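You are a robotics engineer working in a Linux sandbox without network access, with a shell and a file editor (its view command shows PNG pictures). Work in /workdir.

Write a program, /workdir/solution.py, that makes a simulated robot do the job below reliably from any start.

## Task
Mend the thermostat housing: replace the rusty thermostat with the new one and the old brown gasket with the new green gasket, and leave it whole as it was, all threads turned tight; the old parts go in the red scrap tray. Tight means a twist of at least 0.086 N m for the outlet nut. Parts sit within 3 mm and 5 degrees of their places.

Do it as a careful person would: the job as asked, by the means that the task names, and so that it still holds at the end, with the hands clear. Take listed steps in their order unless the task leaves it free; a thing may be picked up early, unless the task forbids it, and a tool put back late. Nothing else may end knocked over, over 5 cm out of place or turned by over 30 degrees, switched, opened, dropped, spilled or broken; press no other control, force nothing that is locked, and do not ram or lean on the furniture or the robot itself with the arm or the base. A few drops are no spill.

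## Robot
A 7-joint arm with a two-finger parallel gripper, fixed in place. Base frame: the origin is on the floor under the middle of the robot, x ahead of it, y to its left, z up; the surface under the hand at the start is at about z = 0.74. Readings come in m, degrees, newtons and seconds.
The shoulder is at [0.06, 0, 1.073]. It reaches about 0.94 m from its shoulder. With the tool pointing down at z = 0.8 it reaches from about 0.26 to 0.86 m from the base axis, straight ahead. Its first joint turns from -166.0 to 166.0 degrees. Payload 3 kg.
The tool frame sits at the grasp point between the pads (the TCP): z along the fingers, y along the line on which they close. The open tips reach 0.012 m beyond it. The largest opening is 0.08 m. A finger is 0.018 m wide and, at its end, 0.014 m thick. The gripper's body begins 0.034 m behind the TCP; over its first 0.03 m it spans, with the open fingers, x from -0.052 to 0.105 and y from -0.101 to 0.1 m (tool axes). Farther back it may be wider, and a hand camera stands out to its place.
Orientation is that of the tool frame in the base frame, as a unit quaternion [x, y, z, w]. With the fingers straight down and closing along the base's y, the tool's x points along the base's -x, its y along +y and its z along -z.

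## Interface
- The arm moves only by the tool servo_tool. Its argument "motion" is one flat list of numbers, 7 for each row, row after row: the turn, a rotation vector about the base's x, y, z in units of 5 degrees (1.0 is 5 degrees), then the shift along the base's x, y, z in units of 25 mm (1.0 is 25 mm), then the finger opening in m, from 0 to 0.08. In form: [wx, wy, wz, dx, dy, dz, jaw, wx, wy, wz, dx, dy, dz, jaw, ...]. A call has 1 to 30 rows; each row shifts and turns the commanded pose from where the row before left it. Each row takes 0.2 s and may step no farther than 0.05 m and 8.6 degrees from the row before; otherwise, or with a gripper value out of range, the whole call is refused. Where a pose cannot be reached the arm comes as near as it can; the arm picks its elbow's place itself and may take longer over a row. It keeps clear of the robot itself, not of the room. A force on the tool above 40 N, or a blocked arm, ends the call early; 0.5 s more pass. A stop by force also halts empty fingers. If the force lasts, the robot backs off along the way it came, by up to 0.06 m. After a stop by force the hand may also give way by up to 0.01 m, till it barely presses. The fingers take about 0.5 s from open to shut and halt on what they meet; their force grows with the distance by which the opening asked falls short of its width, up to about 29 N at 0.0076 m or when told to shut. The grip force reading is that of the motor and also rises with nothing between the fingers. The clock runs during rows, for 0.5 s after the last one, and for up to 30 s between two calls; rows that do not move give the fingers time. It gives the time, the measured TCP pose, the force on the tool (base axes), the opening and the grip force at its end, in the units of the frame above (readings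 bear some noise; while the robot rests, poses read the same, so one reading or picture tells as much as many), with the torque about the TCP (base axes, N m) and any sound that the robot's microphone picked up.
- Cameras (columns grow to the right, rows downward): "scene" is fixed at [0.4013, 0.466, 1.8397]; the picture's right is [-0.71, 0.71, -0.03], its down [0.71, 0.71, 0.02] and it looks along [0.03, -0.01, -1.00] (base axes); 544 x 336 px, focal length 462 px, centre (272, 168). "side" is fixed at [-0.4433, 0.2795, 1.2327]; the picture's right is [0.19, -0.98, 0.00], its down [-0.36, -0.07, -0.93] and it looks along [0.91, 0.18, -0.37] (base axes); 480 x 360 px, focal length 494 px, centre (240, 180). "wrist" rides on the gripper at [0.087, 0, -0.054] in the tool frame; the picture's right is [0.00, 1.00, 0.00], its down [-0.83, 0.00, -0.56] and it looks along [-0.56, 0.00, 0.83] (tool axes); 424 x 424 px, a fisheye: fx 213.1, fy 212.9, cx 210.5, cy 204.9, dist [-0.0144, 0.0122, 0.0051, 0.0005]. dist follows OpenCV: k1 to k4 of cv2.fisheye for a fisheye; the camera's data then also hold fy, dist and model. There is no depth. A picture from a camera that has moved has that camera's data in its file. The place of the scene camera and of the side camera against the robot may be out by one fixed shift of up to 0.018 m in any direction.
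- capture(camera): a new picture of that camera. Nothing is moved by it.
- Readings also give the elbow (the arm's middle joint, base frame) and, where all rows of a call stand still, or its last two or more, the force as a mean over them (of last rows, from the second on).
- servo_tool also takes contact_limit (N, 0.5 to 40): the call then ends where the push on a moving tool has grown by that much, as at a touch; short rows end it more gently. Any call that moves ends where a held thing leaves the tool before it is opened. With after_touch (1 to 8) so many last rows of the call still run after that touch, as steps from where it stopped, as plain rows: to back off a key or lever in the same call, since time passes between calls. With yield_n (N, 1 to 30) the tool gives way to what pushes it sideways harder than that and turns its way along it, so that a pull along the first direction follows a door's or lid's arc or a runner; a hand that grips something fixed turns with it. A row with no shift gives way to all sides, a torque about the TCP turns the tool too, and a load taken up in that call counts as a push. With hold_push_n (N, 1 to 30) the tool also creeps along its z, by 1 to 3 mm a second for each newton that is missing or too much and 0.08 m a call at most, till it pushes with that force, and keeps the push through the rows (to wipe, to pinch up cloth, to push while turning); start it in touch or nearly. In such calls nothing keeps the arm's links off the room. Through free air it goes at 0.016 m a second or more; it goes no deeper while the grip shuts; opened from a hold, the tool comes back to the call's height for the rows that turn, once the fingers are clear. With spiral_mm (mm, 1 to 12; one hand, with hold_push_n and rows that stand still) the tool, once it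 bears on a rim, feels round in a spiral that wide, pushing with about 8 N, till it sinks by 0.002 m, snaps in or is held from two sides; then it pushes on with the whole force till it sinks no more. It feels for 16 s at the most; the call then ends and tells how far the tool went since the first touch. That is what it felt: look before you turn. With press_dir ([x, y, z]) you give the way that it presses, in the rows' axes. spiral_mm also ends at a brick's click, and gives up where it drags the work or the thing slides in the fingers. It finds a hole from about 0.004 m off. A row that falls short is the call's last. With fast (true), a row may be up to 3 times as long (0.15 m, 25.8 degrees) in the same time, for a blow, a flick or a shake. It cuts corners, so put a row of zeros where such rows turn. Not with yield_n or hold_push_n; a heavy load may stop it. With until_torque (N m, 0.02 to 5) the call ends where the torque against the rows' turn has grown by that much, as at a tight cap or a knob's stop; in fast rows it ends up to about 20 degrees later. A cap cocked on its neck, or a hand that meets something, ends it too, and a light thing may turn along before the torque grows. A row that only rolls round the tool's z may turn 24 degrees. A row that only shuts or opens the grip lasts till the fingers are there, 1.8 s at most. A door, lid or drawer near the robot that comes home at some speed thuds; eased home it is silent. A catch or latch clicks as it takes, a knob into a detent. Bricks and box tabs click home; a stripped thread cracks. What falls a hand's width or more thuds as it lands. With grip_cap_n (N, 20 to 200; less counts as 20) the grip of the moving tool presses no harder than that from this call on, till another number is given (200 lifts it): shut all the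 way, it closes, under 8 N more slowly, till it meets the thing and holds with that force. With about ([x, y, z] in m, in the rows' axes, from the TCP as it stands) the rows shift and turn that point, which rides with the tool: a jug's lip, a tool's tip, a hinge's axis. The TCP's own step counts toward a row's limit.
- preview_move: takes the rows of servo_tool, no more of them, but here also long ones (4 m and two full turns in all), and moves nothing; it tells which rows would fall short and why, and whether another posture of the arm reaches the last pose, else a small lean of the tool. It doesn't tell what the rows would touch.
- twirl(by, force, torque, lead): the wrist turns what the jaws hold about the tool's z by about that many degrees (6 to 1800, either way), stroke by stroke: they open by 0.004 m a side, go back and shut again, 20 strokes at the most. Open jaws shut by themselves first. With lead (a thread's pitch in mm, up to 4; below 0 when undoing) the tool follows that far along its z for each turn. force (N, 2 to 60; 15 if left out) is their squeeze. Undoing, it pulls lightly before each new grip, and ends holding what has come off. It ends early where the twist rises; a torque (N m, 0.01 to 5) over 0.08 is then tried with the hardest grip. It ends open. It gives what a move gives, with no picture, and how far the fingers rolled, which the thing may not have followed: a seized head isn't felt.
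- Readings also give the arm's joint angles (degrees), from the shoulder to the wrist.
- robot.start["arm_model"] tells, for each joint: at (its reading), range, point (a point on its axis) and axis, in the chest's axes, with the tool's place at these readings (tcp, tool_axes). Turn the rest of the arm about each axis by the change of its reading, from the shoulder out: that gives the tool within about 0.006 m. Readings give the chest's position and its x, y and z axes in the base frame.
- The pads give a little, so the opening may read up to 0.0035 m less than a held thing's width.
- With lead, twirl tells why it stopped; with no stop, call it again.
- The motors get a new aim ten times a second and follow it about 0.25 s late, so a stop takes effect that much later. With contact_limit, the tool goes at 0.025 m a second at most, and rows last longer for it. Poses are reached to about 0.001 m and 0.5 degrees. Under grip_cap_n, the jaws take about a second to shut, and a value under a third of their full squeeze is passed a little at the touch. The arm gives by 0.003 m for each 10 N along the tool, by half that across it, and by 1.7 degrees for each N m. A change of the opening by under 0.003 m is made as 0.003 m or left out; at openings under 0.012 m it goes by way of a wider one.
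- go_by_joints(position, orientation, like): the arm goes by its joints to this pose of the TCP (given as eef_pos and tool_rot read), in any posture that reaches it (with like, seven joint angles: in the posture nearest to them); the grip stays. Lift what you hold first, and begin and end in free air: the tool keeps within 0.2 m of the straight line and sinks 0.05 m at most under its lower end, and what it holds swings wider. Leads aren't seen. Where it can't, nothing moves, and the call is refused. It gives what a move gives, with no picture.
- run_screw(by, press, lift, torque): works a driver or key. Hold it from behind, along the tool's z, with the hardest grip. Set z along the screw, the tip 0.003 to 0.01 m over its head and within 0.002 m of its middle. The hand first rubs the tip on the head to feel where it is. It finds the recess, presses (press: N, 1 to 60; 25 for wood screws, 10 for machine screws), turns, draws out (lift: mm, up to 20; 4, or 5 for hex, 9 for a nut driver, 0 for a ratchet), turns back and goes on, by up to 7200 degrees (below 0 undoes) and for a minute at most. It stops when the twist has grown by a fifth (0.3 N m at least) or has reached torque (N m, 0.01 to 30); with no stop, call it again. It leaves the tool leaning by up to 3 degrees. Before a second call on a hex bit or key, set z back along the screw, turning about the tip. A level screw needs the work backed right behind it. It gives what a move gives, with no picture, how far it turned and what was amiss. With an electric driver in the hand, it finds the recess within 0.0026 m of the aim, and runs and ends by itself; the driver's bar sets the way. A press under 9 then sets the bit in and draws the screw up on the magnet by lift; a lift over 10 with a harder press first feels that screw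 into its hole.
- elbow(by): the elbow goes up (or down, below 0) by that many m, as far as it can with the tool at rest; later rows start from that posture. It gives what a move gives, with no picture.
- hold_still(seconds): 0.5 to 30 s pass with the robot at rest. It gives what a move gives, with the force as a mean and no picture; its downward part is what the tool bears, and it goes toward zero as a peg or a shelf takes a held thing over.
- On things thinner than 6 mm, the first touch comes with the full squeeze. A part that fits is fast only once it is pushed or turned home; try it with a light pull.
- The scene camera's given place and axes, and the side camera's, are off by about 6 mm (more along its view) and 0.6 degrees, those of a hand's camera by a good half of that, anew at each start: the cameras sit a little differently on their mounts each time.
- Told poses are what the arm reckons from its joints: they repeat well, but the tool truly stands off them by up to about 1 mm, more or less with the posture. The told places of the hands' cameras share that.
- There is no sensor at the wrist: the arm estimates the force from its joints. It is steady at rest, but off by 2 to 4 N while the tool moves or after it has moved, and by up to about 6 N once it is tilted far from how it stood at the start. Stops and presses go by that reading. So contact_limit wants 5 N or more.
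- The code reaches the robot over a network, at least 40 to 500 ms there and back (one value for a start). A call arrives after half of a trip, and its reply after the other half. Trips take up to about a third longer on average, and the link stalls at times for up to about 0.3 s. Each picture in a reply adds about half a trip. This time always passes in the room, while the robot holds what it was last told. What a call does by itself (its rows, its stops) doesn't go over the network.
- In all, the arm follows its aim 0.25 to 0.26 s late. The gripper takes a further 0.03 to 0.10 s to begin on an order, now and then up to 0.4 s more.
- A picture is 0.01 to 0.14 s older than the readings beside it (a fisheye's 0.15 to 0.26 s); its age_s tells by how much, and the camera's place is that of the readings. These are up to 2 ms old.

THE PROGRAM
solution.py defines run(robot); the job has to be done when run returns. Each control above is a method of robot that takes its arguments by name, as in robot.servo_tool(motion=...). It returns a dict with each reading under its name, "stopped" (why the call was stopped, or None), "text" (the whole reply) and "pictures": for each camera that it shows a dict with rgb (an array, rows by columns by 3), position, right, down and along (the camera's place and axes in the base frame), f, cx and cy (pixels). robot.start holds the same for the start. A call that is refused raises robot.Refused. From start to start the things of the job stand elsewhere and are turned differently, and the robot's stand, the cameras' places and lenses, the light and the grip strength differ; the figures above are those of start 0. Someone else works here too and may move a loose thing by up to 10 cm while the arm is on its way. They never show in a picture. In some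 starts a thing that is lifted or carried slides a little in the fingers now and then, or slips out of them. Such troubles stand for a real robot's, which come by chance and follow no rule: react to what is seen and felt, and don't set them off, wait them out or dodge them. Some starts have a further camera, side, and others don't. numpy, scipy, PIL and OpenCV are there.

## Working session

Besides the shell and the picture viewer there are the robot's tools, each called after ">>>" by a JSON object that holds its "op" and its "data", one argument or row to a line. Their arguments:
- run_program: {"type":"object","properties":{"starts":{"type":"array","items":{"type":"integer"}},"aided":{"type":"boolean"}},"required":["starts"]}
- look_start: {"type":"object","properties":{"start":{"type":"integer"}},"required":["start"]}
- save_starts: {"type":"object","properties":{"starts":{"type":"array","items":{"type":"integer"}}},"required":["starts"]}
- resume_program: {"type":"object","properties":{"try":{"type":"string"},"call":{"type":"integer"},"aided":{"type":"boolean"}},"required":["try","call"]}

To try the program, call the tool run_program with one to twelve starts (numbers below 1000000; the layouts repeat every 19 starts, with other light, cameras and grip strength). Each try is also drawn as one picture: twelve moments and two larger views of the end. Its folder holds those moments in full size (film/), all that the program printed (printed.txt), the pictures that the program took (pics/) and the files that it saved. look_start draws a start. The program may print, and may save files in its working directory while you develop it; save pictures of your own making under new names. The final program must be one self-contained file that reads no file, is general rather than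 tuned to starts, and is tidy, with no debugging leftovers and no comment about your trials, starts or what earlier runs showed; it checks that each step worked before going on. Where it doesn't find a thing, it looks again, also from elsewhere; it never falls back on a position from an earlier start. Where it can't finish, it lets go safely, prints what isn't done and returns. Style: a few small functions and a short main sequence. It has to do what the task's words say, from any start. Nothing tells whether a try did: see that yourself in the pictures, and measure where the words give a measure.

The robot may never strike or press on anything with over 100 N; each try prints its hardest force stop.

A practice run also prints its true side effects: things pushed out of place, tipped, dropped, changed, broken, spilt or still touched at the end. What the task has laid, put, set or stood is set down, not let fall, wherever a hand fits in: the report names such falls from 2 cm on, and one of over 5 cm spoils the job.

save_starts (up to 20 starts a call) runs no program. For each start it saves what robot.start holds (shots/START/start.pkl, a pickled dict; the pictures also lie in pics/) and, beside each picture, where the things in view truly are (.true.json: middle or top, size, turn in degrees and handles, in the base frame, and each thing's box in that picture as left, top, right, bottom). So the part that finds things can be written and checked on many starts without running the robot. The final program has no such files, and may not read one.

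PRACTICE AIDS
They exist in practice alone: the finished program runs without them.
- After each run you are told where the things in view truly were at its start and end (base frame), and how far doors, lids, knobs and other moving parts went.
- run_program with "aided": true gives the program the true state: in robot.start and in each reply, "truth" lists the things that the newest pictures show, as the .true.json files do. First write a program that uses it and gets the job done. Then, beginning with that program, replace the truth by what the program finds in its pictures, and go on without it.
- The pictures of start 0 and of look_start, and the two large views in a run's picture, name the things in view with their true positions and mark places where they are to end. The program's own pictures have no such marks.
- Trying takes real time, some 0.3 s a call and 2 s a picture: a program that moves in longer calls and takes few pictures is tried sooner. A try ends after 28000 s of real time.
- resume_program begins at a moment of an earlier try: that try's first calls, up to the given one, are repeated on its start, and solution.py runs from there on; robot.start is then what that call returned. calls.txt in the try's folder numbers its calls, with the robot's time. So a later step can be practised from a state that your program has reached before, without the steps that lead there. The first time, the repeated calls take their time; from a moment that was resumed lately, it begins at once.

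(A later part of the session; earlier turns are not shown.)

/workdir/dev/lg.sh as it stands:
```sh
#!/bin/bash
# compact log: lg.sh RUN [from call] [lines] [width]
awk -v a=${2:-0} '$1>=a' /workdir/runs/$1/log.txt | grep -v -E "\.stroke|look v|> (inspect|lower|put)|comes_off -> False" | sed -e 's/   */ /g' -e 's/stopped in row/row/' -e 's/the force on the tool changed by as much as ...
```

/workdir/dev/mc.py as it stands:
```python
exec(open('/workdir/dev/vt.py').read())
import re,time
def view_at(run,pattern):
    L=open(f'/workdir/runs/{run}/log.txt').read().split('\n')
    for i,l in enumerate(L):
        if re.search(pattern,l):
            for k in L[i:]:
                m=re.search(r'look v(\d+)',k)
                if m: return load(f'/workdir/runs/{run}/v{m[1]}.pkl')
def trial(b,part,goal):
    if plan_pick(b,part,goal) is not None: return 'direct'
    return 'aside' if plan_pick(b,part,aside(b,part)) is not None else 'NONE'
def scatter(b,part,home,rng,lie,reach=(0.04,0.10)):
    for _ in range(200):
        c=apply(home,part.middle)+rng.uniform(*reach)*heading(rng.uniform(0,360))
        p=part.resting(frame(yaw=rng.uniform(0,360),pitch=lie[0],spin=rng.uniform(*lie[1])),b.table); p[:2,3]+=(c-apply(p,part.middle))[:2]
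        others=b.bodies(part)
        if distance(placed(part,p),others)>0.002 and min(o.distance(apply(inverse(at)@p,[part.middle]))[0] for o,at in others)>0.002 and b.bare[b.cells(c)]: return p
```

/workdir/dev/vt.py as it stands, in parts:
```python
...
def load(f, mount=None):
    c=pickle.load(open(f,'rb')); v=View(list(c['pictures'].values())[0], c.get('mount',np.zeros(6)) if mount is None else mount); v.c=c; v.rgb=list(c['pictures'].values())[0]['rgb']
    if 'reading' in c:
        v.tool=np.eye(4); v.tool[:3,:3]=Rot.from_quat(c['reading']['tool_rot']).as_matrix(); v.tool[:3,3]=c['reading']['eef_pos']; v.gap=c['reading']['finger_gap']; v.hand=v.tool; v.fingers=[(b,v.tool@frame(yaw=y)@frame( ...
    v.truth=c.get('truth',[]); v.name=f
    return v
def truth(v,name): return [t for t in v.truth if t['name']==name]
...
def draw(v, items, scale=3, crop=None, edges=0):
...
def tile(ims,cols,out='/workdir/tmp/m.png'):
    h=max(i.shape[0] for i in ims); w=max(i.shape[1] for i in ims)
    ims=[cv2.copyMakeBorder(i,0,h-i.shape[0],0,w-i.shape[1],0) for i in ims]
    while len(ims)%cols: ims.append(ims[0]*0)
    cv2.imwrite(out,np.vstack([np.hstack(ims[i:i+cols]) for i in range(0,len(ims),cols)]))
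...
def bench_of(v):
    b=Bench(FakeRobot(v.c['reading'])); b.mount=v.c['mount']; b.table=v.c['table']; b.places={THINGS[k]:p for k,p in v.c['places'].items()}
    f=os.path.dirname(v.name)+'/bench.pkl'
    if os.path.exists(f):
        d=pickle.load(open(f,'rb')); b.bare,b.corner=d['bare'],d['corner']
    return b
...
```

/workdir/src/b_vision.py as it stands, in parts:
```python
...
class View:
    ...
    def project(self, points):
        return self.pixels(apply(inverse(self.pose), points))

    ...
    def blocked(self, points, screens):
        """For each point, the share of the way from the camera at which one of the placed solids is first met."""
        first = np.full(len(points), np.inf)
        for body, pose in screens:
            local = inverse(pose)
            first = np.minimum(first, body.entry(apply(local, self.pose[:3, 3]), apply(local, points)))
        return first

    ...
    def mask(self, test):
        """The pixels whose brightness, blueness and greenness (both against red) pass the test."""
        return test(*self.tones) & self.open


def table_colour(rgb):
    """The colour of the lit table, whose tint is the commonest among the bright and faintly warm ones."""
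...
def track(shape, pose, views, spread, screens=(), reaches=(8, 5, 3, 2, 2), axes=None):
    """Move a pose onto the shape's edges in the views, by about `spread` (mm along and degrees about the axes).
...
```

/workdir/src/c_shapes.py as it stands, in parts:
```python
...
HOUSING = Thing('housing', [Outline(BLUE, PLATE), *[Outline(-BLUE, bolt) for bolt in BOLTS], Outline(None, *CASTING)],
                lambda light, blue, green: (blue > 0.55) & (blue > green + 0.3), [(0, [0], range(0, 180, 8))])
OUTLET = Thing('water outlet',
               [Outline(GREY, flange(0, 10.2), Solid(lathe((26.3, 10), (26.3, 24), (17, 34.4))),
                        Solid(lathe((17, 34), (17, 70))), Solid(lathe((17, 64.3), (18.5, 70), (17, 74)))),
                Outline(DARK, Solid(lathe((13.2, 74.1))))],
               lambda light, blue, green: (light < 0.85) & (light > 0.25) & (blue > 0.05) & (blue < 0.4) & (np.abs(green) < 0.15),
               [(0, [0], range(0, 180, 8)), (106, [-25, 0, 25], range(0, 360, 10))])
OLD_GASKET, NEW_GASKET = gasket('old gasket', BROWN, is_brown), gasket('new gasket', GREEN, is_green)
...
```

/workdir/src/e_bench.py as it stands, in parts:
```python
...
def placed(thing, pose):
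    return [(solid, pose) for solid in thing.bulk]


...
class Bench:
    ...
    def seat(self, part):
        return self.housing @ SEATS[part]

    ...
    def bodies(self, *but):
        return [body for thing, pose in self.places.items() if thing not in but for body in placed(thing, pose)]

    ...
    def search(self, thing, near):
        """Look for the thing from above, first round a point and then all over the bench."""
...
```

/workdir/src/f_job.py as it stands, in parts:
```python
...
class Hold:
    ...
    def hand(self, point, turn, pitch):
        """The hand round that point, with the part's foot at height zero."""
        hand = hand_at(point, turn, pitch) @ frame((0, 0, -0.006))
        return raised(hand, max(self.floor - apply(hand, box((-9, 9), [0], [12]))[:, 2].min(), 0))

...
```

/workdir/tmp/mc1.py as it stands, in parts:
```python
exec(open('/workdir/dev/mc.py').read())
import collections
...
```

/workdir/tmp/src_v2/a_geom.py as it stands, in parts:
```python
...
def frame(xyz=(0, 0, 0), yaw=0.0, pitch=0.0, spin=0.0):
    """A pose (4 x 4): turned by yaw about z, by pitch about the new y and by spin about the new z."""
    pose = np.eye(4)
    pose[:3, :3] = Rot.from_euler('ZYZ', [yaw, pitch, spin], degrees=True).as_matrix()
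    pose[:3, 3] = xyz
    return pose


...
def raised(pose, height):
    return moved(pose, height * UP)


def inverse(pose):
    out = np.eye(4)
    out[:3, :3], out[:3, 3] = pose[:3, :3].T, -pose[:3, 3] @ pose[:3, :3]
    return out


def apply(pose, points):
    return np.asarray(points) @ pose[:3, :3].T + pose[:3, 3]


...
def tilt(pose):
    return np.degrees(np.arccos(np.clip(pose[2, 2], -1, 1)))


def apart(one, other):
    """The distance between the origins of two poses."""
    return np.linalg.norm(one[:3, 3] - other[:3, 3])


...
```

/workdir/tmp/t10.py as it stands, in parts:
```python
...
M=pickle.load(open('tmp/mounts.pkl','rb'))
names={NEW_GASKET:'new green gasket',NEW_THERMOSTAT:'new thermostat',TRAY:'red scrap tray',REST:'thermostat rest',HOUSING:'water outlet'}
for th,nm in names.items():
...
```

```bash
cd /workdir; echo 13; dev/lg.sh 016_start13 270 44; echo; echo 14;  dev/lg.sh 016_start14 265 50;  dev/lg.sh 016_start14 860 30
```

```text
13
 271 470.8 = sightings water_outlet [v18 v19] <446.0 516.0 812.6 y45.0 t0.0> 0.06 -> [[0.6113 <445.7 516.1 812.6 y45.2 t0.2>] [0.5813 <445.7 516.1 812.6 y45.2 t0.2>] [0.3498 <440.8 518.7 811
 271 470.8 = inspect -> <445.8 516.2 812.6 y45.2 t0.0> (1.8s)
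 271 470.8 = plan_pick water_outlet -> [0.03418 <445.8 516.2 869.6 y-134.8 t180.0> 0.0076] (0.0s)
 271 470.8 > pick water_outlet <445.8 516.2 869.6 y-134.8 t180.0> 
 285 488.7 in_hand match 0.54 shift [ 0.5 0.1 -0.1] turn [0.2 0.2 0.7]
 285 488.7 > shed old_gasket
 293 508.5 in_hand match 0.75 shift [-0.7 0.7 0.7] turn [-0.4 0.1 -0.4]
 299 516.2 stop: row 7: touch aske [0.1064, 0.5445, 0.7964] F [0.0, 1.2, 0.5] gap 0.034
 299 516.2 = lower -> -0.000807 (0.8s)
 301 518.6 > take_off_outlet 
 308 526.9 = sightings water_outlet [v23 v24] <106.3 544.4 739.1 y179.1 t0.4> 0.06 -> [[0.8236 <107.0 544.3 739.8 y179.0 t0.1>] [0.7935 <107.0 544.3 739.8 y179.0 t0.1>] [0.7934 <107.0 544.3 
 308 526.9 = inspect -> <106.9 544.3 739.6 y179.0 t0.0> (1.6s)
 308 526.9 = take_off_outlet -> True (1.6s)
 308 526.9 > scrap old_gasket
 315 539.1 = sightings scrap_tray [v25 v26] <241.1 720.2 739.6 y44.8 t0.0> 0.06 -> [[0.8392 <240.8 721.4 739.6 y44.9 t0.0>] [0.5195 <232.0 730.2 739.6 y45.0 t0.0>] [0.5133 <245.6 716.6 739.6
 315 539.1 = inspect -> <240.8 721.4 739.6 y44.9 t0.0> (0.5s)
 322 554.2 = sightings old_gasket [v27 v28] <446.0 516.0 809.6 y45.0 t0.0> 0.06 -> [[0.2399 <446.7 516.7 806.6 y45.8 t2.4>] [0.2099 <446.7 516.7 806.6 y45.8 t2.4>] [0.1318 <465.8 525.7 812.3
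 322 554.2 = sightings old_gasket [v28] <446.0 516.0 809.6 y45.0 t0.0> 0.2 -> [[0.401 <251.9 596.4 756.5 y-165.5 t0.8>] [0.3368 <447.9 518.2 810.4 y43.9 t1.0>] [0.3068 <447.9 518.2 810.4 y43
 328 568.3 = sightings old_gasket [v29 v30] <251.9 596.4 756.5 y-165.5 t0.8> 0.06 -> [[0.2895 <259.0 593.7 765.9 y171.1 t168.4>] [0.2204 <259.3 603.2 764.5 y-175.6 t6.3>] [0.2188 <241.9 603.
 328 568.3 = sightings old_gasket [v30] <251.9 596.4 756.5 y-165.5 t0.8> 0.2 -> [[0.333 <261.8 598.3 766.8 y179.9 t170.5>] [0.2653 <233.6 608.3 739.8 y176.6 t0.9>] [0.2526 <253.9 601.7 765.9
 328 568.3 > search old_gasket [0.446 0.516 0.8096]
 334 583.3 = sightings old_gasket [v31 v32] -> [[0.5767 <256.6 590.6 763.2 y162.6 t157.4>] [0.4108 <259.2 596.0 738.6 y159.7 t1.0>] [0.3823 <256.9 596.5 760.3 y-172.3 t1.9>] [0.3668 <265.8 5
 340 602.3 = sightings old_gasket [v33 v34] <256.6 590.6 763.2 y162.6 t157.4> 0.06 -> [[0.6511 <257.5 589.0 766.2 y161.0 t158.1>] [0.6161 <257.6 589.0 766.2 y161.0 t158.1>] [0.5706 <257.5 58
 340 602.3 = inspect -> <257.5 589.0 766.2 y161.0 t158.1> (3.8s)
 340 602.3 = search -> <257.5 589.0 766.2 y161.0 t158.1> (13.4s)
 340 602.3 = plan_pick old_gasket -> None (0.0s)
 340 602.3 = plan_pick old_gasket -> None (0.0s)
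 340 602.3 ! scrap Stuck the old gasket lies where the hand cannot take it
 340 602.3 > scrap rusty_thermostat
 347 615.4 = sightings scrap_tray [v35 v36] <240.8 721.4 739.6 y44.9 t0.0> 0.06 -> [[0.8844 <240.7 721.6 739.6 y44.8 t0.0>] [0.8544 <240.7 721.6 739.6 y44.8 t0.0>] [0.8544 <240.7 721.6 739.6
 347 615.4 = inspect -> <240.7 721.6 739.6 y44.8 t0.0> (0.5s)
 354 627.3 = sightings rusty_thermostat [v37 v38] <446.0 516.0 779.6 y135.0 t0.0> 0.06 -> [[0.7075 <446.6 515.3 781.1 y133.4 t3.0>] [0.6775 <446.6 515.3 781.1 y133.4 t3.0>] [0.2644 <429.7 49
 354 627.3 = inspect -> <445.3 515.0 781.1 y133.4 t0.0> (1.1s)
 354 627.3 = plan_pick rusty_thermostat -> [0.1269 <445.3 515.0 831.1 y-46.6 t180.0> 0.1101] (0.2s)
 354 627.3 > pick rusty_thermostat <445.3 515.0 831.1 y-46.6 t180.0> 
 368 644.2 in_hand match 0.64 shift [ 1. -0. -0.1] turn [-0.3 0.1 0.2]
 372 652.4 in_hand match 0.80 shift [-1.8 -0.3 1.6] turn [ 0.4 -1.4 -0. ]
 378 659.9 = lower -> 1.292e-06 (0.6s)
 380 662.6 > scrap rusty_thermostat
 387 672.0 = sightings scrap_tray [v41 v42] <240.7 721.6 739.6 y44.8 t0.0> 0.06 -> [[0.8723 <240.3 721.6 739.6 y44.9 t0.0>] [0.8423 <240.3 721.6 739.6 y44.9 t0.0>] [0.5379 <213.8 748.2 739.6
 387 672.0 = inspect -> <240.3 721.6 739.6 y44.9 t0.0> (0.6s)
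 394 680.8 = sightings rusty_thermostat [v43 v44] <241.6 722.1 743.7 y29.7 t0.5> 0.06 -> [[0.9024 <241.3 721.4 743.4 y29.5 t0.7>] [0.8723 <241.3 721.4 743.4 y29.4 t0.7>] [0.8722 <241.3 721.4
 394 680.8 = inspect -> <241.0 721.3 743.4 y29.5 t0.0> (0.6s)
 394 680.8 = scrap -> True (1.2s)

14
 265 443.9 = sightings water_outlet [v18 v19] <480.4 551.3 812.7 y45.0 t0.0> 0.06 -> [[0.5803 <480.4 551.4 812.9 y45.2 t0.3>] [0.5503 <480.4 551.4 812.9 y45.2 t0.3>] [0.1954 <483.4 544.2 822
 265 443.9 = inspect -> <480.5 551.6 812.9 y45.2 t0.0> (1.2s)
 265 443.9 = plan_pick water_outlet -> [0.04536 <480.5 551.6 869.9 y-134.8 t180.0> 0.007498] (0.1s)
 265 443.9 > pick water_outlet <480.5 551.6 869.9 y-134.8 t180.0> 
 279 461.9 in_hand match 0.48 wide 0.49 shift [ 0.6 0.1 -0.1] turn [-0. 0.3 -0.1]
 279 461.9 > shed old_gasket
 287 483.0 in_hand match 0.55 shift [-0.6 -0.2 0.2] turn [ 0.2 -0.1 0.4]
 293 489.8 stop: row 5: touch aske [0.4382, 0.2824, 0.7998] F [0.5, 1.0, -1.8] gap 0.0338
 295 490.9 in_hand match 0.65 shift [-0.1 0.1 0.2] turn [ 0. 0. -0.1]
 295 490.9 = lower -> 0.002742 (0.8s)
 297 493.3 > take_off_outlet 
 304 501.3 = sightings water_outlet [v24 v25] <438.0 282.3 742.7 y60.4 t0.3> 0.06 -> [[0.7511 <438.0 282.4 742.8 y60.6 t0.2>] [0.7177 <438.0 282.4 742.8 y-119.5 t0.2>] [0.7177 <438.0 282.4 7
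 304 501.3 = inspect -> <438.0 282.5 742.8 y60.6 t0.0> (1.7s)
 304 501.3 = take_off_outlet -> True (1.7s)
 304 501.3 > scrap old_gasket
 311 516.0 = sightings scrap_tray [v26 v27] <275.2 755.4 739.7 y45.0 t0.0> 0.06 -> [[0.814 <275.5 755.9 739.7 y44.9 t0.0>] [0.5263 <266.2 765.3 739.7 y44.9 t0.0>] [0.5126 <276.2 755.3 739.7 
 311 516.0 = inspect -> <275.5 755.9 739.7 y44.9 t0.0> (0.5s)
 318 530.7 = sightings old_gasket [v28 v29] <480.4 551.3 809.7 y45.0 t0.0> 0.06 -> [[0.2417 <481.2 552.2 806.4 y46.9 t3.0>] [0.2117 <481.2 552.2 806.4 y46.9 t3.0>] [0.1457 <502.5 556.8 811.5
 318 530.7 = sightings old_gasket [v29] <480.4 551.3 809.7 y45.0 t0.0> 0.2 -> [[0.291 <482.3 552.7 809.2 y47.3 t0.6>] [0.2881 <593.3 404.7 766.4 y16.0 t170.7>] [0.261 <482.3 552.7 809.2 y47.
 318 530.7 > search old_gasket [0.4804 0.5513 0.8097]
 324 547.0 = sightings old_gasket [v30 v31] -> [[0.2433 <589.4 404.1 768.4 y13.2 t164.3>] [0.2362 <572.8 385.6 764.3 y161.6 t167.8>] [0.2278 <572.5 384.7 751.0 y-18.4 t0.8>] [0.2193 <480.8 5
 333 570.5 = sightings old_gasket [v32 v33 v34] -> [[0.3356 <514.9 514.4 742.8 y-20.5 t1.4>] [0.2888 <443.5 584.0 741.7 y-72.2 t0.3>] [0.2586 <568.9 386.9 770.1 y-118.3 t162.0>] [0.2379 <569
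 339 588.0 = sightings old_gasket [v35 v36] <514.9 514.4 742.8 y-20.5 t1.4> 0.06 -> [[0.1913 <480.4 546.4 813.0 y45.8 t5.4>] [0.03846 <513.4 514.7 743.6 y-17.8 t2.0>]] (0.2s)
 339 588.0 = sightings old_gasket [v36] <514.9 514.4 742.8 y-20.5 t1.4> 0.2 -> [[0.2207 <478.0 545.4 809.9 y44.5 t0.3>] [0.1969 <573.3 388.0 766.4 y-93.8 t170.4>] [0.1836 <568.8 393.4 766.3 
 349 610.0 = sightings old_gasket [v37 v38 v39] -> [[0.2642 <441.5 590.9 739.9 y-27.8 t1.1>] [0.2488 <600.6 388.1 758.1 y18.2 t173.3>] [0.2405 <588.4 406.3 769.5 y16.7 t162.6>] [0.2286 <587.
 358 633.1 = sightings old_gasket [v40 v41 v42] -> [[0.3243 <495.8 584.3 812.1 y164.6 t6.1>] [0.3175 <494.5 583.7 813.2 y163.8 t6.0>] [0.251 <565.1 382.0 768.5 y-104.7 t170.0>] [0.251 <573.1
 364 656.5 = sightings old_gasket [v43 v44] <495.8 584.3 812.1 y164.6 t6.1> 0.06 -> [[0.1817 <481.2 549.8 807.7 y45.3 t1.5>] [0.1612 <460.7 549.2 806.7 y92.7 t0.8>] [0.1468 <512.8 563.0 809.
 364 656.5 = sightings old_gasket [v44] <495.8 584.3 812.1 y164.6 t6.1> 0.2 -> [[0.2429 <585.2 404.2 768.5 y-78.7 t0.3>] [0.1952 <579.6 449.2 795.3 y138.6 t171.0>] [0.1847 <482.0 552.7 808.8
 364 656.5 ! search Stuck the old gasket was not found
 364 656.5 ! scrap Stuck the old gasket was not found
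 364 656.5 > scrap rusty_thermostat
 371 671.8 = sightings scrap_tray [v45 v46] <275.5 755.9 739.7 y44.9 t0.0> 0.06 -> [[0.7661 <275.9 756.2 739.7 y45.0 t0.0>] [0.7368 <275.9 756.2 739.7 y-135.0 t0.0>] [0.7366 <275.9 756.2 739
 371 671.8 = inspect -> <275.9 756.2 739.7 y45.0 t0.0> (0.8s)
 378 684.0 = sightings rusty_thermostat [v47 v48] <480.4 551.3 779.7 y135.0 t0.0> 0.06 -> [[0.7358 <481.5 551.0 781.5 y134.7 t1.9>] [0.7058 <481.5 551.0 781.5 y134.7 t1.9>] [0.3735 <475.7 56
 378 684.0 = inspect -> <481.1 550.2 781.5 y134.7 t0.0> (1.2s)
 378 684.0 = plan_pick rusty_thermostat -> [0.1424 <481.1 550.2 831.5 y-45.3 t180.0> 0.1104] (0.3s)
 378 684.0 > pick rusty_thermostat <481.1 550.2 831.5 y-45.3 t180.0> 
 391 700.7 in_hand match 0.71 shift [ 0.3 -0.5 -0.2] turn [ 0. 0.2 -0.1]
 395 708.4 in_hand match 0.75 shift [-2.6 0.5 1.7] turn [ 0. -2.2 0. ]
 401 715.6 stop: row 7: touch aske [0.2642, 0.7444, 0.7965] F [0.2, 1.9, -1.0] gap 0.0114
 401 715.6 = lower -> 0.0009884 (0.5s)
 403 717.8 > scrap rusty_thermostat
 410 728.6 = sightings scrap_tray [v51 v52] <275.9 756.2 739.7 y45.0 t0.0> 0.06 -> [[0.7584 <276.2 755.6 739.7 y45.0 t0.0>] [0.7306 <275.0 756.9 739.7 y45.0 t0.0>] [0.7285 <276.2 755.6 739.7
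 410 728.6 = inspect -> <276.2 755.6 739.7 y45.0 t0.0> (0.6s)
 417 737.1 = sightings rusty_thermostat [v53 v54] <263.6 744.2 744.7 y-179.2 t0.2> 0.06 -> [[0.9134 <264.8 744.6 743.1 y179.9 t1.4>] [0.8834 <264.8 744.6 743.1 y179.5 t1.4>] [0.8834 <264.8 7
 417 737.1 = inspect -> <264.5 744.1 743.1 y179.9 t0.0> (0.5s)
 417 737.1 = scrap -> True (1.1s)
 417 737.1 > fit new_thermostat
 424 750.2 = sightings new_thermostat [v55 v56] <636.7 484.9 739.7 y116.6 t0.0> 0.06 -> [[0.7192 <636.0 485.3 739.1 y117.8 t0.3>] [0.6892 <636.0 485.3 739.1 y117.9 t0.3>] [0.6891 <636.0 485.
 424 750.2 = inspect -> <635.9 485.3 739.7 y117.8 t0.0> (2.0s)
 865 1401.8 = sightings scrap_tray [v91 v92] <276.2 755.6 739.7 y45.0 t0.0> 0.06 -> [[0.8198 <275.4 756.2 739.7 y45.0 t0.0>] [0.7898 <275.4 756.2 739.7 y45.0 t0.0>] [0.4042 <282.8 748.8 739.
 865 1401.8 = inspect -> <275.4 756.2 739.7 y45.0 t0.0> (0.7s)
 865 1401.8 > search old_gasket [0.4804 0.5513 0.7397]
 871 1413.3 = sightings old_gasket [v93 v94] -> [[0.8979 <442.6 283.7 739.9 y59.4 t0.4>] [0.6117 <453.5 305.6 766.5 y60.0 t172.1>] [0.2401 <251.9 772.6 738.7 y40.5 t3.5>] [0.2376 <573.0 382.
 877 1428.1 = sightings old_gasket [v95 v96] <442.6 283.7 739.9 y59.4 t0.4> 0.06 -> [[0.9618 <442.8 284.4 739.4 y59.4 t0.2>] [0.9318 <442.8 284.4 739.4 y59.4 t0.2>] [0.9318 <442.8 284.4 739.
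 877 1428.1 = inspect -> <442.8 284.4 739.7 y59.4 t0.0> (1.5s)
 877 1428.1 = search -> <442.8 284.4 739.7 y59.4 t0.0> (6.3s)
 877 1428.1 = plan_pick old_gasket -> [0.2931 <416.5 235.3 758.8 y149.4 t157.0> 0.06481] (4.2s)
 877 1428.1 > pick old_gasket <416.5 235.3 758.8 y149.4 t157.0> 
 891 1449.2 in_hand match 0.80 shift [-0.1 0.4 -0.2] turn [-0.4 0.1 -0.5]
 895 1459.2 in_hand match 0.78 shift [-0.3 0.2 0.2] turn [-0.1 0.3 0.2]
 901 1466.9 stop: row 8: touch aske [0.2945, 0.6964, 0.8127] F [1.3, 1.8, 0.8] gap 0.0023
 903 1468.0 in_hand match 0.67 shift [ 0.7 0.1 -0.9] turn [-1.1 0.5 -0.4]
 903 1468.0 = lower -> 0.05048 (1.1s)
 907 1472.2 in_hand match 0.74 shift [-0.5 -0.1 1.1] turn [ 0.7 -0.2 0.2]
 913 1479.6 stop: row 8: touch aske [0.2939, 0.6956, 0.8121] F [1.4, 1.1, 0.6] gap 0.0023
 915 1480.7 in_hand match 0.67 shift [ 0.4 -0. -0.5] turn [-0.2 0.2 -0.3]
 915 1480.7 = lower -> 0.04902 (0.5s)
 919 1484.9 in_hand match 0.75 shift [-0.3 -0.4 0.7] turn [ 0.3 -0.2 0.2]
 925 1492.2 stop: row 7: touch aske [0.2934, 0.6959, 0.8121] F [2.5, 0.4, -2.6] gap 0.0023
 927 1493.3 in_hand match 0.67 shift [ 0.2 0.5 -0.8] turn [-0.4 0.4 -0.1]
 927 1493.3 = lower -> 0.04928 (0.6s)
 931 1497.4 in_hand match 0.76 shift [-0.4 -0. 0.2] turn [ 0.4 -0.2 0.2]
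 937 1504.7 stop: row 7: touch aske [0.294, 0.6965, 0.8124] F [1.7, 1.5, -1.4] gap 0.0023
 939 1505.8 in_hand match 0.67 shift [0.5 0.2 0. ] turn [-0.4 0.3 -0.3]
 939 1505.8 = lower -> 0.04902 (0.5s)
 943 1510.0 in_hand match 0.77 shift [-0.1 -0.1 0.4] turn [ 0.4 -0.2 0.2]
 949 1517.3 stop: row 8: touch aske [0.2942, 0.6959, 0.8123] F [3.3, 1.9, -2.5] gap 0.0023
 951 1518.4 in_hand match 0.67 shift [-0.1 0.2 -0.4] turn [-0.3 0.1 -0. ]
 951 1518.4 = lower -> 0.04915 (0.5s)
```

```bash
cd /workdir; cat > tmp/s1.py <<'E'
exec(open('/workdir/dev/mc.py').read())
ims=[]
for run in sorted(glob.glob('runs/01[456]_start*')):
    L=open(f'{run}/log.txt').read().split('\n')
    for i,l in enumerate(L):
        if '> shed' in l:
            g=OLD_GASKET if 'old' in l else NEW_GASKET
            vs=[]
            for k in L[i+1:]:
                m=re.search(r'look v(\d+)',k)
                if m: vs.append(int(m[1]))
                elif 'stop' not in k: break
            out=[]
            for n in vs:
                v=load(f'{run}/v{n}.pkl'); b=bench_of(v); seat=b.seat(g)
                t=truth(v,'old brown gasket' if g is OLD_GASKET else 'new green gasket')
                grip=v.c['load'][1]
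                screens=b.bodies(g,OUTLET)+placed(OUTLET,v.hand@grip)
                r=[track(g.shape,raised(seat,z),[v],[1]*6,screens,(4,2,2))[0] for z in (0,0.012)]
                out.append('v%d z%s dn%.2f up%.2f'%(n,t[0]['centre'][2] if t else None,*r))
                if n==vs[0] and g is OLD_GASKET and '016' in run: 
                    im=draw(v,[],2,[112,100,312,300]); cv2.putText(im,run[9:]+' %s'%(t[0]['centre'][2] if t else None),(5,20),0,0.6,(0,0,255),2); ims.append(im)
            print(run[5:],g.name[:3],' | '.join(out))
tile(ims,4)
E
python tmp/s1.py
```

```text
014_start0 new v21 z0.749 dn0.00 up0.02
014_start18 new v21 z0.749 dn0.00 up0.00 | v22 z0.749 dn0.00 up0.00
014_start2 new v21 z0.749 dn0.00 up0.01
014_start5 new v21 z0.749 dn0.00 up0.03
015_start1 new v21 z0.749 dn0.00 up0.01
015_start10 new v21 z0.749 dn0.00 up0.01
015_start11 new v21 z0.749 dn0.00 up0.02
015_start12 new v21 z0.749 dn0.00 up0.02
015_start17 new v22 z0.749 dn0.00 up0.02
015_start2 new v21 z0.749 dn0.00 up0.01
015_start3 new v21 z0.749 dn0.00 up0.03
015_start4 new v24 z0.749 dn0.00 up0.01
015_start6 new v21 z0.749 dn0.00 up0.02
015_start7 new v21 z0.749 dn0.00 up0.00 | v22 z0.749 dn0.00 up0.01
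015_start8 new v21 z0.749 dn0.00 up0.02
015_start9 new v21 z0.749 dn0.00 up0.00
016_start13 old v21 z0.831 dn0.36 up0.19
016_start14 old v21 z0.83 dn0.35 up0.20
016_start15 old v21 z0.824 dn0.41 up0.21
016_start16 old v24 z0.823 dn0.40 up0.17
016_start17 old v22 z0.819 dn0.46 up0.11
016_start19 old v21 z0.824 dn0.41 up0.17
016_start20 old v21 z0.823 dn0.38 up0.26
016_start21 old v25 z0.831 dn0.36 up0.22
016_start4 old v21 z0.831 dn0.36 up0.23
016_start6 old v21 z0.823 dn0.39 up0.19
016_start8 old v21 z0.831 dn0.27 up0.29 | v22 z0.819 dn0.44 up0.09
```

View /workdir/tmp/m.png

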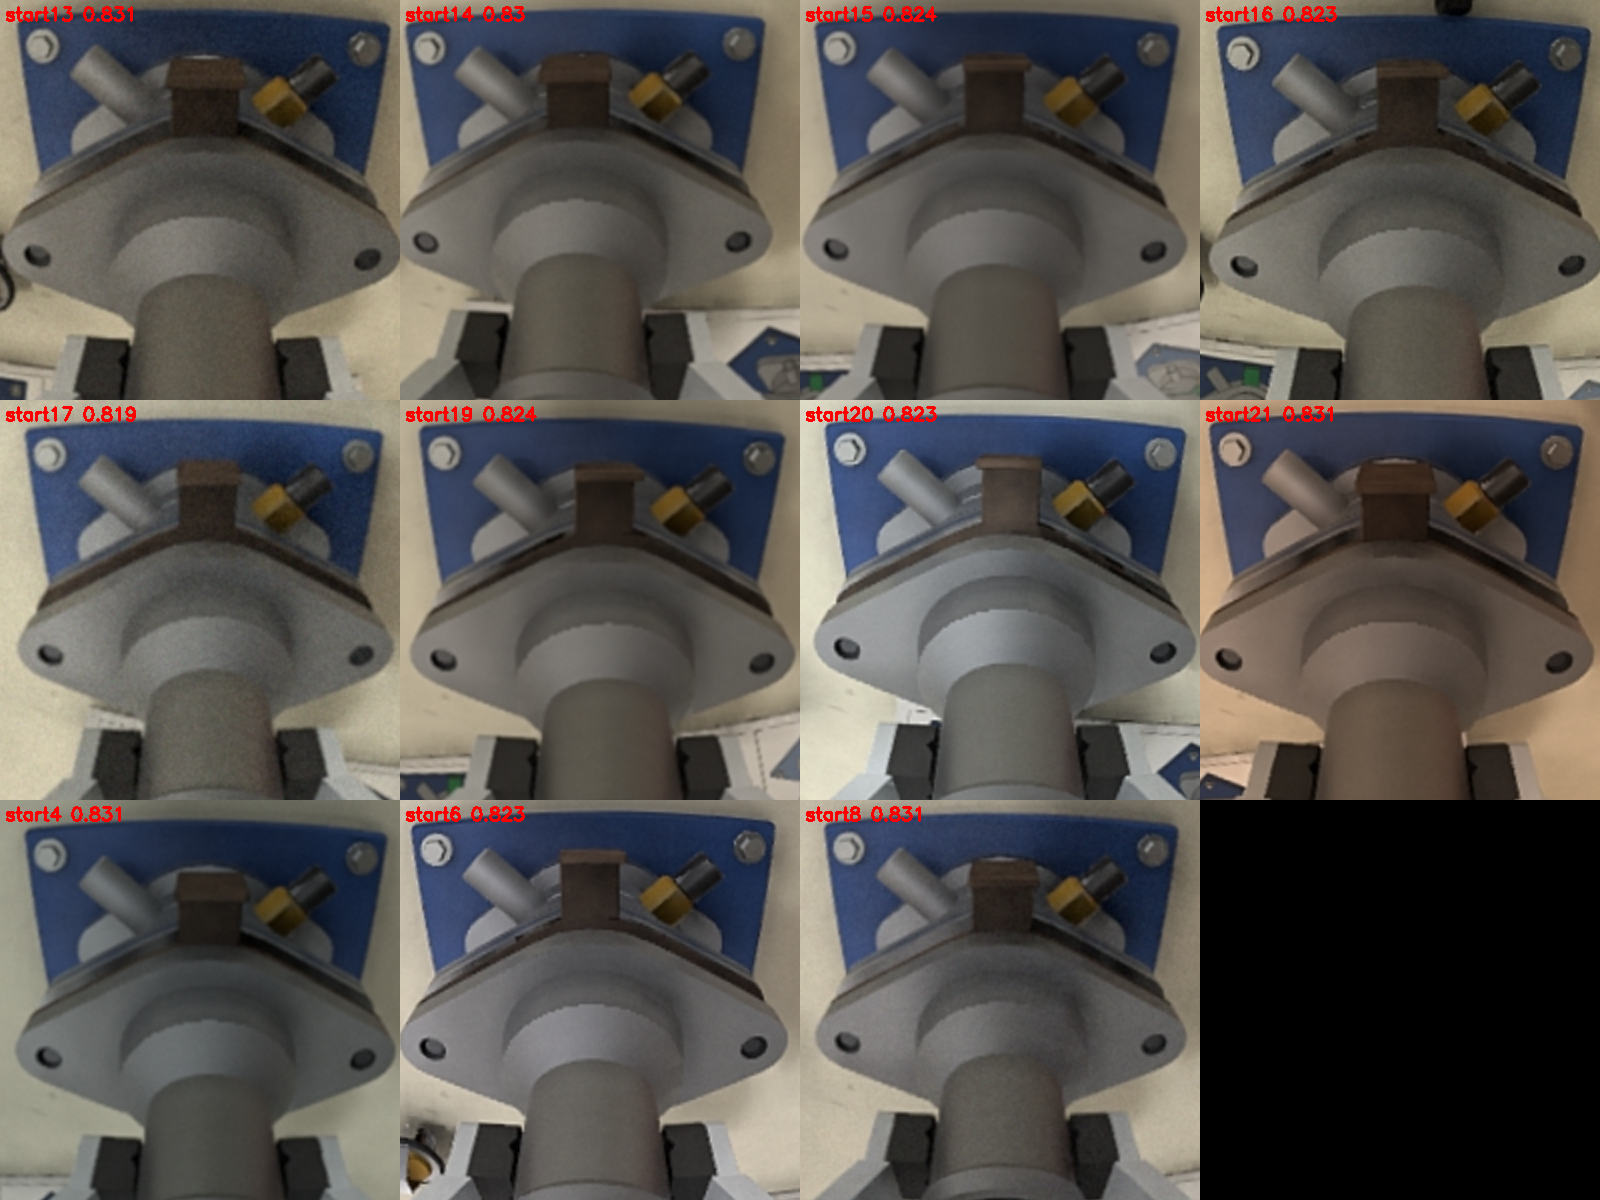

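```bash
cd /workdir; grep -n -A22 "^def shed" tmp/src_v2/f_job.py; cat > tmp/s2.py <<'E'
exec(open('/workdir/dev/mc.py').read())
for run in sorted(glob.glob('runs/01[3456]_start*')):
    if not os.path.exists(f'{run}/log.txt'): continue
    L=open(f'{run}/log.txt').read().split('\n')
    for i,l in enumerate(L):
        if '> shed' in l:
            t0=float(l.split()[1]); out=[]
            for k in L[i+1:]:
                m=re.search(r'look v(\d+)',k)
                if m:
                    c=pickle.load(open(f'{run}/v{m[1]}.pkl','rb')); t=[t for t in c['truth'] if t['name']=='old brown gasket']
                    out.append('%.0fs:%s'%(float(k.split()[1])-t0,'%s t%s'%(t[0]['centre'][2],t[0]['tilt']) if t else None))
                    if len(out)>=4: break
            print(run[5:],' | '.join(out))
E
python tmp/s2.py; sed -n 283,290p runs/016_start14/calls.txt | cut -c1-200
```

```text
173:def shed_gasket(bench):
174-    """Hold the outlet just off its seat, still on the studs, till the old gasket no longer clings to it."""
175-    arm, seat = bench.arm, bench.seat(OLD_GASKET)
176-    arm.move(raised(arm.aim, 0.012), step=0.003)
177-    for _ in range(8):
178-        arm.wait(8)
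179-        view = bench.look()
180-        screens = bench.bodies(OLD_GASKET, OUTLET) + placed(OUTLET, view.hand @ bench.load[2])
181-        down, up = [track(OLD_GASKET.shape, raised(seat, z), [view], (1, 1, 1, 1, 1, 1), screens, (4, 2, 2))[1] for z in (0, 0.012)]
182-        if down > up:
183-            return
184-
185-
186-def lower(bench, goal):
187-    """Carry the part over its goal, see how it sits in the fingers and lower it. Returns how high over the goal it stopped."""
188-    arm = bench.arm
189-    part, hold, grip = bench.load
190-    plan = plan_put(bench, part, hold, grip, goal)
191-    if plan is None:
192-        raise Mishap(f'there is no room to set the {part.name} down')
193-    target = plan[1] @ grip
194-    over = next((z for z in np.arange(0.02, 0.15, 0.004) if bench.passes(raised(plan[1], z))), 0.06)
195-    bench.travel(raised(plan[1], over))
014_start0 12s:0.824 t9 | 20s:0.819 t0 | 35s:0.819 t0 | 40s:0.819 t0
014_start18 12s:0.831 t0 | 22s:0.823 t10 | 32s:0.819 t0 | 46s:0.819 t0
014_start2 12s:0.819 t0 | 21s:0.819 t0 | 37s:0.819 t0 | 42s:0.819 t0
014_start5 13s:0.819 t0 | 22s:0.819 t0 | 36s:0.819 t0 | 42s:0.819 t0
015_start1 11s:0.823 t10 | 21s:0.819 t0 | 31s:0.819 t0 | 36s:0.819 t0
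015_start10 13s:0.823 t10 | 22s:0.819 t0 | 39s:0.819 t0 | 45s:0.819 t0
015_start11 13s:0.83 t0 | 23s:0.819 t0 | 40s:0.819 t0 | 46s:0.819 t0
015_start12 12s:0.823 t10 | 21s:0.819 t0 | 35s:0.819 t0 | 40s:0.819 t0
015_start17 12s:0.823 t10 | 20s:0.819 t0 | 34s:0.819 t0 | 39s:0.819 t0
015_start2 12s:0.819 t0 | 21s:0.819 t0 | 37s:0.819 t0 | 42s:0.819 t0
015_start3 12s:0.823 t10 | 20s:0.819 t0 | 34s:0.819 t0 | 39s:0.819 t0
015_start4 12s:0.823 t10 | 20s:0.819 t0 | 34s:0.819 t0 | 39s:0.819 t0
015_start6 11s:0.823 t10 | 19s:0.819 t0 | 33s:0.819 t0 | 37s:0.819 t0
015_start7 11s:0.831 t0 | 21s:0.823 t10 | 31s:0.819 t0 | 43s:0.819 t0
015_start8 12s:0.823 t10 | 21s:0.819 t0 | 36s:0.819 t0 | 41s:0.819 t0
015_start9 11s:0.819 t0 | 18s:0.819 t0 | 32s:0.819 t0 | 36s:0.819 t0
016_start13 12s:0.831 t0 | 20s:0.771 t22 | 33s:0.771 t22 | 38s:0.771 t22
016_start14 14s:0.83 t0 | 21s:0.749 t0 | 29s:0.749 t0 | 35s:0.749 t0
016_start15 12s:0.824 t8 | 21s:0.819 t0 | 35s:0.819 t0 | 40s:0.819 t0
016_start16 12s:0.823 t10 | 19s:0.819 t0 | 33s:0.819 t0 | 38s:0.819 t0
016_start17 12s:0.819 t0 | 21s:0.819 t0 | 34s:0.819 t0 | 39s:0.819 t0
016_start19 12s:0.824 t9 | 20s:0.83 t19 | 33s:0.83 t19 | 38s:0.83 t19
016_start20 12s:0.823 t10 | 21s:0.819 t0 | 35s:0.819 t0 | 40s:0.819 t0
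016_start21 12s:0.831 t0 | 22s:0.819 t0 | 38s:0.819 t0 | 43s:0.819 t0
016_start4 12s:0.831 t0 | 20s:0.749 t0 | 34s:0.749 t0 | 39s:0.749 t0
016_start6 11s:0.823 t10 | 19s:0.819 t0 | 32s:0.819 t0 | 37s:0.819 t0
016_start8 12s:0.831 t0 | 22s:0.819 t0 | 30s:0.819 t0 | 44s:0.819 t0
283 475.7 s capture
284 477.2 s servo_tool
285 481.9 s servo_tool
286 483.0 s hold_still
287 483.1 s capture
288 485.0 s servo_tool
289 485.8 s servo_tool
290 486.6 s servo_tool
```

```bash
cd /workdir; cat > tmp/s3.py <<'E'
exec(open('/workdir/dev/mc.py').read())
rows=[]
g=OLD_GASKET
for run in sorted(glob.glob('runs/01[456]_start*')):
    L=open(f'{run}/log.txt').read().split('\n')
    for i,l in enumerate(L):
        if '> shed' in l:
            vs=[]
            for k in L[i+1:]:
                m=re.search(r'look v(\d+)',k)
                if m: vs.append(int(m[1]))
            for n in vs[:3]:
                v=load(f'{run}/v{n}.pkl'); b=bench_of(v)
                if v.c['load'] is None: continue
                grip=v.c['load'][1]
                if apart(v.hand@grip,b.seat(OUTLET))>0.016: continue
                seat=b.places[g]
                t=truth(v,'old brown gasket')[0]
                screens=b.bodies(g,OUTLET)+placed(OUTLET,v.hand@grip)
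                hyp=[seat,raised(seat@frame(pitch=-10),0.006),raised(seat,0.012)]
                r=[track(g.shape,h,[v],[0.3,0.3,0.2,0.2,0.2,0.3],screens,(2,2))[0] for h in hyp]
                # colour of the strip the lifted outlet uncovers
                pts=apply(raised(seat,0.0026),[(-0.0335*np.cos(a)-0.0*abs(np.sin(a)),0.0335*np.sin(a),0) for a in np.radians([-40,-35,-30,-25,25,30,35,40])])
                px=v.project(pts); hid=v.blocked(pts,screens)<0.97
                tone=[np.median([x[int(round(p[1])),int(round(p[0]))] for p in px]) for x in v.tones]
                m,f=track(g.shape,raised(seat,0.004),[v],[0.5,0.5,8,0.5,8,0.5],screens,(5,3,2,2),seat)
                d=inverse(seat)@f
                rows.append((t['centre'][2],t['tilt'],run[5:],n,np.round(r,2),np.round(tone,2),hid.sum(),'fit %.2f z%.1f t%.1f'%(m,d[2,3]*1000,tilt(d))))
for r in sorted(rows,key=lambda r:r[:2]): print(*r)
E
python tmp/s3.py
```

```text
0.819 0 014_start2 21 [0.44 0.36 0.08] [ 0.16 -0.2  -0.15] 0 fit 0.44 z0.1 t1.7
0.819 0 014_start5 21 [0.44 0.36 0.09] [ 0.16 -0.19 -0.15] 0 fit 0.46 z1.2 t1.6
0.819 0 015_start2 21 [0.39 0.33 0.07] [ 0.2  -0.14 -0.11] 0 fit 0.41 z-0.0 t2.1
0.819 0 015_start9 21 [0.41 0.31 0.07] [ 0.17 -0.23 -0.16] 0 fit 0.44 z-0.1 t3.2
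0.819 0 016_start17 22 [0.46 0.38 0.11] [ 0.2  -0.14 -0.13] 0 fit 0.47 z0.1 t1.5
0.819 0 016_start8 22 [0.43 0.35 0.09] [ 0.19 -0.16 -0.12] 0 fit 0.44 z0.0 t1.3
0.823 10 014_start18 22 [0.37 0.3  0.02] [ 0.24 -0.14 -0.12] 0 fit 0.38 z0.1 t2.1
0.823 10 015_start1 21 [0.36 0.32 0.06] [ 0.24 -0.12 -0.1 ] 0 fit 0.38 z-0.0 t2.4
0.823 10 015_start10 21 [0.3  0.36 0.07] [ 0.19 -0.21 -0.14] 0 fit 0.40 z7.6 t8.0
0.823 10 015_start12 21 [0.29 0.32 0.07] [ 0.16 -0.16 -0.12] 0 fit 0.37 z7.3 t7.4
0.823 10 015_start17 22 [0.38 0.34 0.1 ] [ 0.21 -0.13 -0.11] 0 fit 0.38 z0.1 t0.4
0.823 10 015_start3 21 [0.37 0.32 0.06] [ 0.2  -0.23 -0.15] 0 fit 0.39 z-0.1 t2.8
0.823 10 015_start4 24 [0.35 0.31 0.1 ] [ 0.21 -0.13 -0.1 ] 0 fit 0.38 z7.6 t7.2
0.823 10 015_start6 21 [0.39 0.34 0.16] [ 0.21 -0.11 -0.11] 0 fit 0.41 z-0.6 t1.6
0.823 10 015_start7 22 [0.41 0.37 0.1 ] [ 0.19 -0.16 -0.16] 0 fit 0.41 z2.1 t0.8
0.823 10 015_start8 21 [0.39 0.34 0.04] [ 0.22 -0.14 -0.12] 0 fit 0.40 z0.8 t1.6
0.823 10 016_start16 24 [0.4  0.32 0.16] [ 0.19 -0.14 -0.12] 0 fit 0.38 z0.1 t1.3
0.823 10 016_start20 21 [0.36 0.3  0.07] [ 0.25 -0.1  -0.1 ] 0 fit 0.37 z0.5 t2.3
0.823 10 016_start6 21 [0.39 0.32 0.13] [ 0.24 -0.11 -0.11] 0 fit 0.39 z-0.9 t2.0
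0.824 8 016_start15 21 [0.4  0.32 0.16] [ 0.19 -0.15 -0.12] 0 fit 0.40 z-0.4 t1.3
0.824 9 014_start0 21 [0.35 0.3  0.16] [ 0.18 -0.14 -0.12] 0 fit 0.36 z10.3 t11.1
0.824 9 016_start19 21 [0.4  0.34 0.16] [ 0.18 -0.19 -0.14] 0 fit 0.40 z-0.5 t1.3
0.83 0 015_start11 21 [0.39 0.33 0.17] [ 0.14 -0.02 -0.04] 0 fit 0.39 z0.9 t0.5
0.83 0 016_start14 21 [0.33 0.27 0.18] [ 0.25 -0.03 -0.05] 0 fit 0.34 z0.5 t0.5
0.831 0 014_start18 21 [0.24 0.19 0.24] [ 0.35  0.05 -0.01] 0 fit 0.25 z-1.4 t2.9
0.831 0 015_start7 21 [0.23 0.18 0.3 ] [ 0.3  -0.08 -0.04] 0 fit 0.30 z9.9 t3.1
0.831 0 016_start13 21 [0.35 0.3  0.18] [ 0.2   0.01 -0.04] 0 fit 0.36 z-0.3 t0.7
0.831 0 016_start21 25 [0.35 0.29 0.21] [ 0.15 -0.14 -0.11] 0 fit 0.36 z0.4 t1.1
0.831 0 016_start4 21 [0.34 0.29 0.19] [ 0.22 -0.06 -0.05] 0 fit 0.35 z0.6 t0.7
0.831 0 016_start8 21 [0.27 0.23 0.29] [ 0.27  0.01 -0.03] 0 fit 0.26 z-0.1 t0.3
```

```bash
cd /workdir; ls runs/016_start22 runs/016_start22/pics | head -30; cat > tmp/s4.py <<'E'
exec(open('/workdir/dev/mc.py').read())
ims=[cv2.imread(f) for f in sorted(glob.glob('runs/016_start22/pics/000*png'))]
v=load('runs/016_start22/v1.pkl'); ims.append(draw(v,[],1))
m=v.mask(HOUSING.colour); ims.append(np.dstack([m*255]*3).astype(np.uint8))
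print(table_colour(v.rgb.astype(np.float32)), [np.median(t[m]) for t in v.tones])
ims.append(np.clip(v.colour[...,::-1]*200,0,255).astype(np.uint8))
tile(ims,3)
E
python tmp/s4.py
```

```text
runs/016_start22:
bench.pkl
calls.txt
film
film.png
log.txt
pics
printed.txt
solution.py
v0.pkl
v1.pkl
v2.pkl

runs/016_start22/pics:
000_scene.json
000_scene.png
000_side.json
000_side.png
000_wrist.json
000_wrist.png
005_wrist.json
005_wrist.png
009_wrist.json
009_wrist.png
013_wrist.json
013_wrist.png
[184.76 174.44 148.96] [np.float32(0.32761142), np.float32(0.7556581), np.float32(0.19538827)]
```

View /workdir/tmp/m.png

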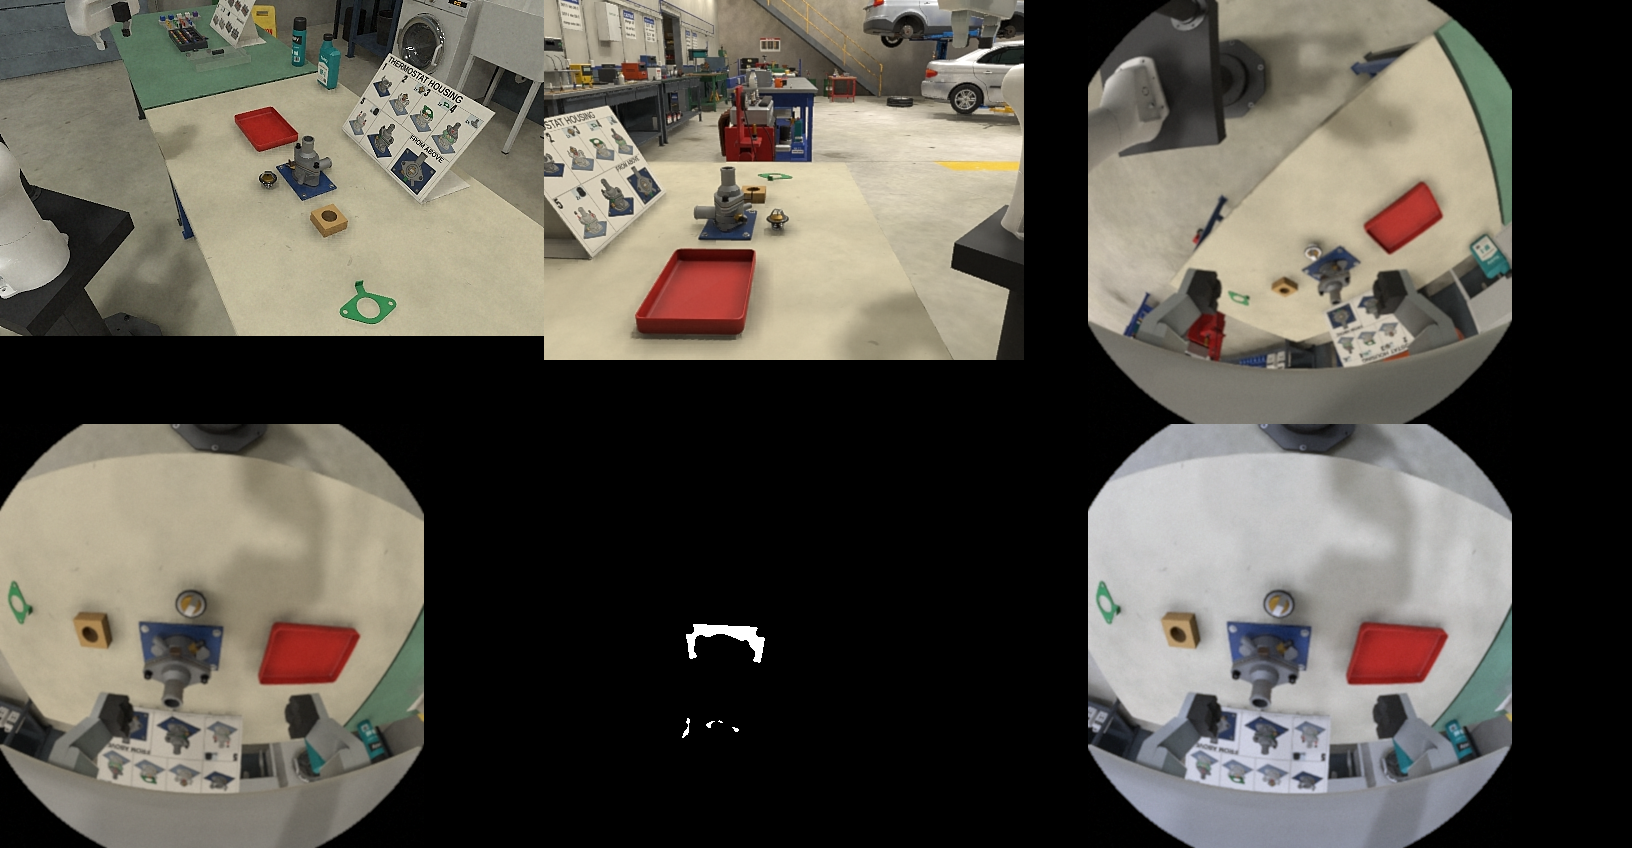

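```bash
cd /workdir; ls shots | sort -n | tr '\n' ' '; ls shots/3 shots/3/pics; cp -r src tmp/src_v3
```

```text
0 1 2 3 4 5 6 7 8 9 10 11 12 13 14 15 16 17 18 shots/3:
pics
start.pkl

shots/3/pics:
000_scene.json
000_scene.png
000_scene.true.json
000_side.json
000_side.png
000_side.true.json
000_wrist.json
000_wrist.png
000_wrist.true.json
```

>>> {"op": "save_starts", "data": {
  "starts": [100,101,102,103,104,105,106,107,108,109,110,111,112,113,114,115,116,117,118,119]
}}

```text
shots/100: start.pkl, pics/000_scene.true.json, pics/000_wrist.true.json, pics/000_side.true.json
shots/101: start.pkl, pics/000_scene.true.json, pics/000_wrist.true.json, pics/000_side.true.json
shots/102: start.pkl, pics/000_scene.true.json, pics/000_wrist.true.json, pics/000_side.true.json
shots/103: start.pkl, pics/000_scene.true.json, pics/000_wrist.true.json, pics/000_side.true.json
shots/104: start.pkl, pics/000_scene.true.json, pics/000_wrist.true.json, pics/000_side.true.json
shots/105: start.pkl, pics/000_scene.true.json, pics/000_wrist.true.json, pics/000_side.true.json
shots/106: start.pkl, pics/000_scene.true.json, pics/000_wrist.true.json, pics/000_side.true.json
shots/107: start.pkl, pics/000_scene.true.json, pics/000_wrist.true.json, pics/000_side.true.json
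shots/108: start.pkl, pics/000_scene.true.json, pics/000_wrist.true.json, pics/000_side.true.json
shots/109: start.pkl, pics/000_scene.true.json, pics/000_wrist.true.json, pics/000_side.true.json
shots/110: start.pkl, pics/000_scene.true.json, pics/000_wrist.true.json, pics/000_side.true.json
shots/111: start.pkl, pics/000_scene.true.json, pics/000_wrist.true.json, pics/000_side.true.json
shots/112: start.pkl, pics/000_scene.true.json, pics/000_wrist.true.json, pics/000_side.true.json
shots/113: start.pkl, pics/000_scene.true.json, pics/000_wrist.true.json, pics/000_side.true.json
shots/114: start.pkl, pics/000_scene.true.json, pics/000_wrist.true.json, pics/000_side.true.json
shots/115: start.pkl, pics/000_scene.true.json, pics/000_wrist.true.json, pics/000_side.true.json
shots/116: start.pkl, pics/000_scene.true.json, pics/000_wrist.true.json, pics/000_side.true.json
shots/117: start.pkl, pics/000_scene.true.json, pics/000_wrist.true.json, pics/000_side.true.json
shots/118: start.pkl, pics/000_scene.true.json, pics/000_wrist.true.json, pics/000_side.true.json
shots/119: start.pkl, pics/000_scene.true.json, pics/000_wrist.true.json, pics/000_side.true.json
```

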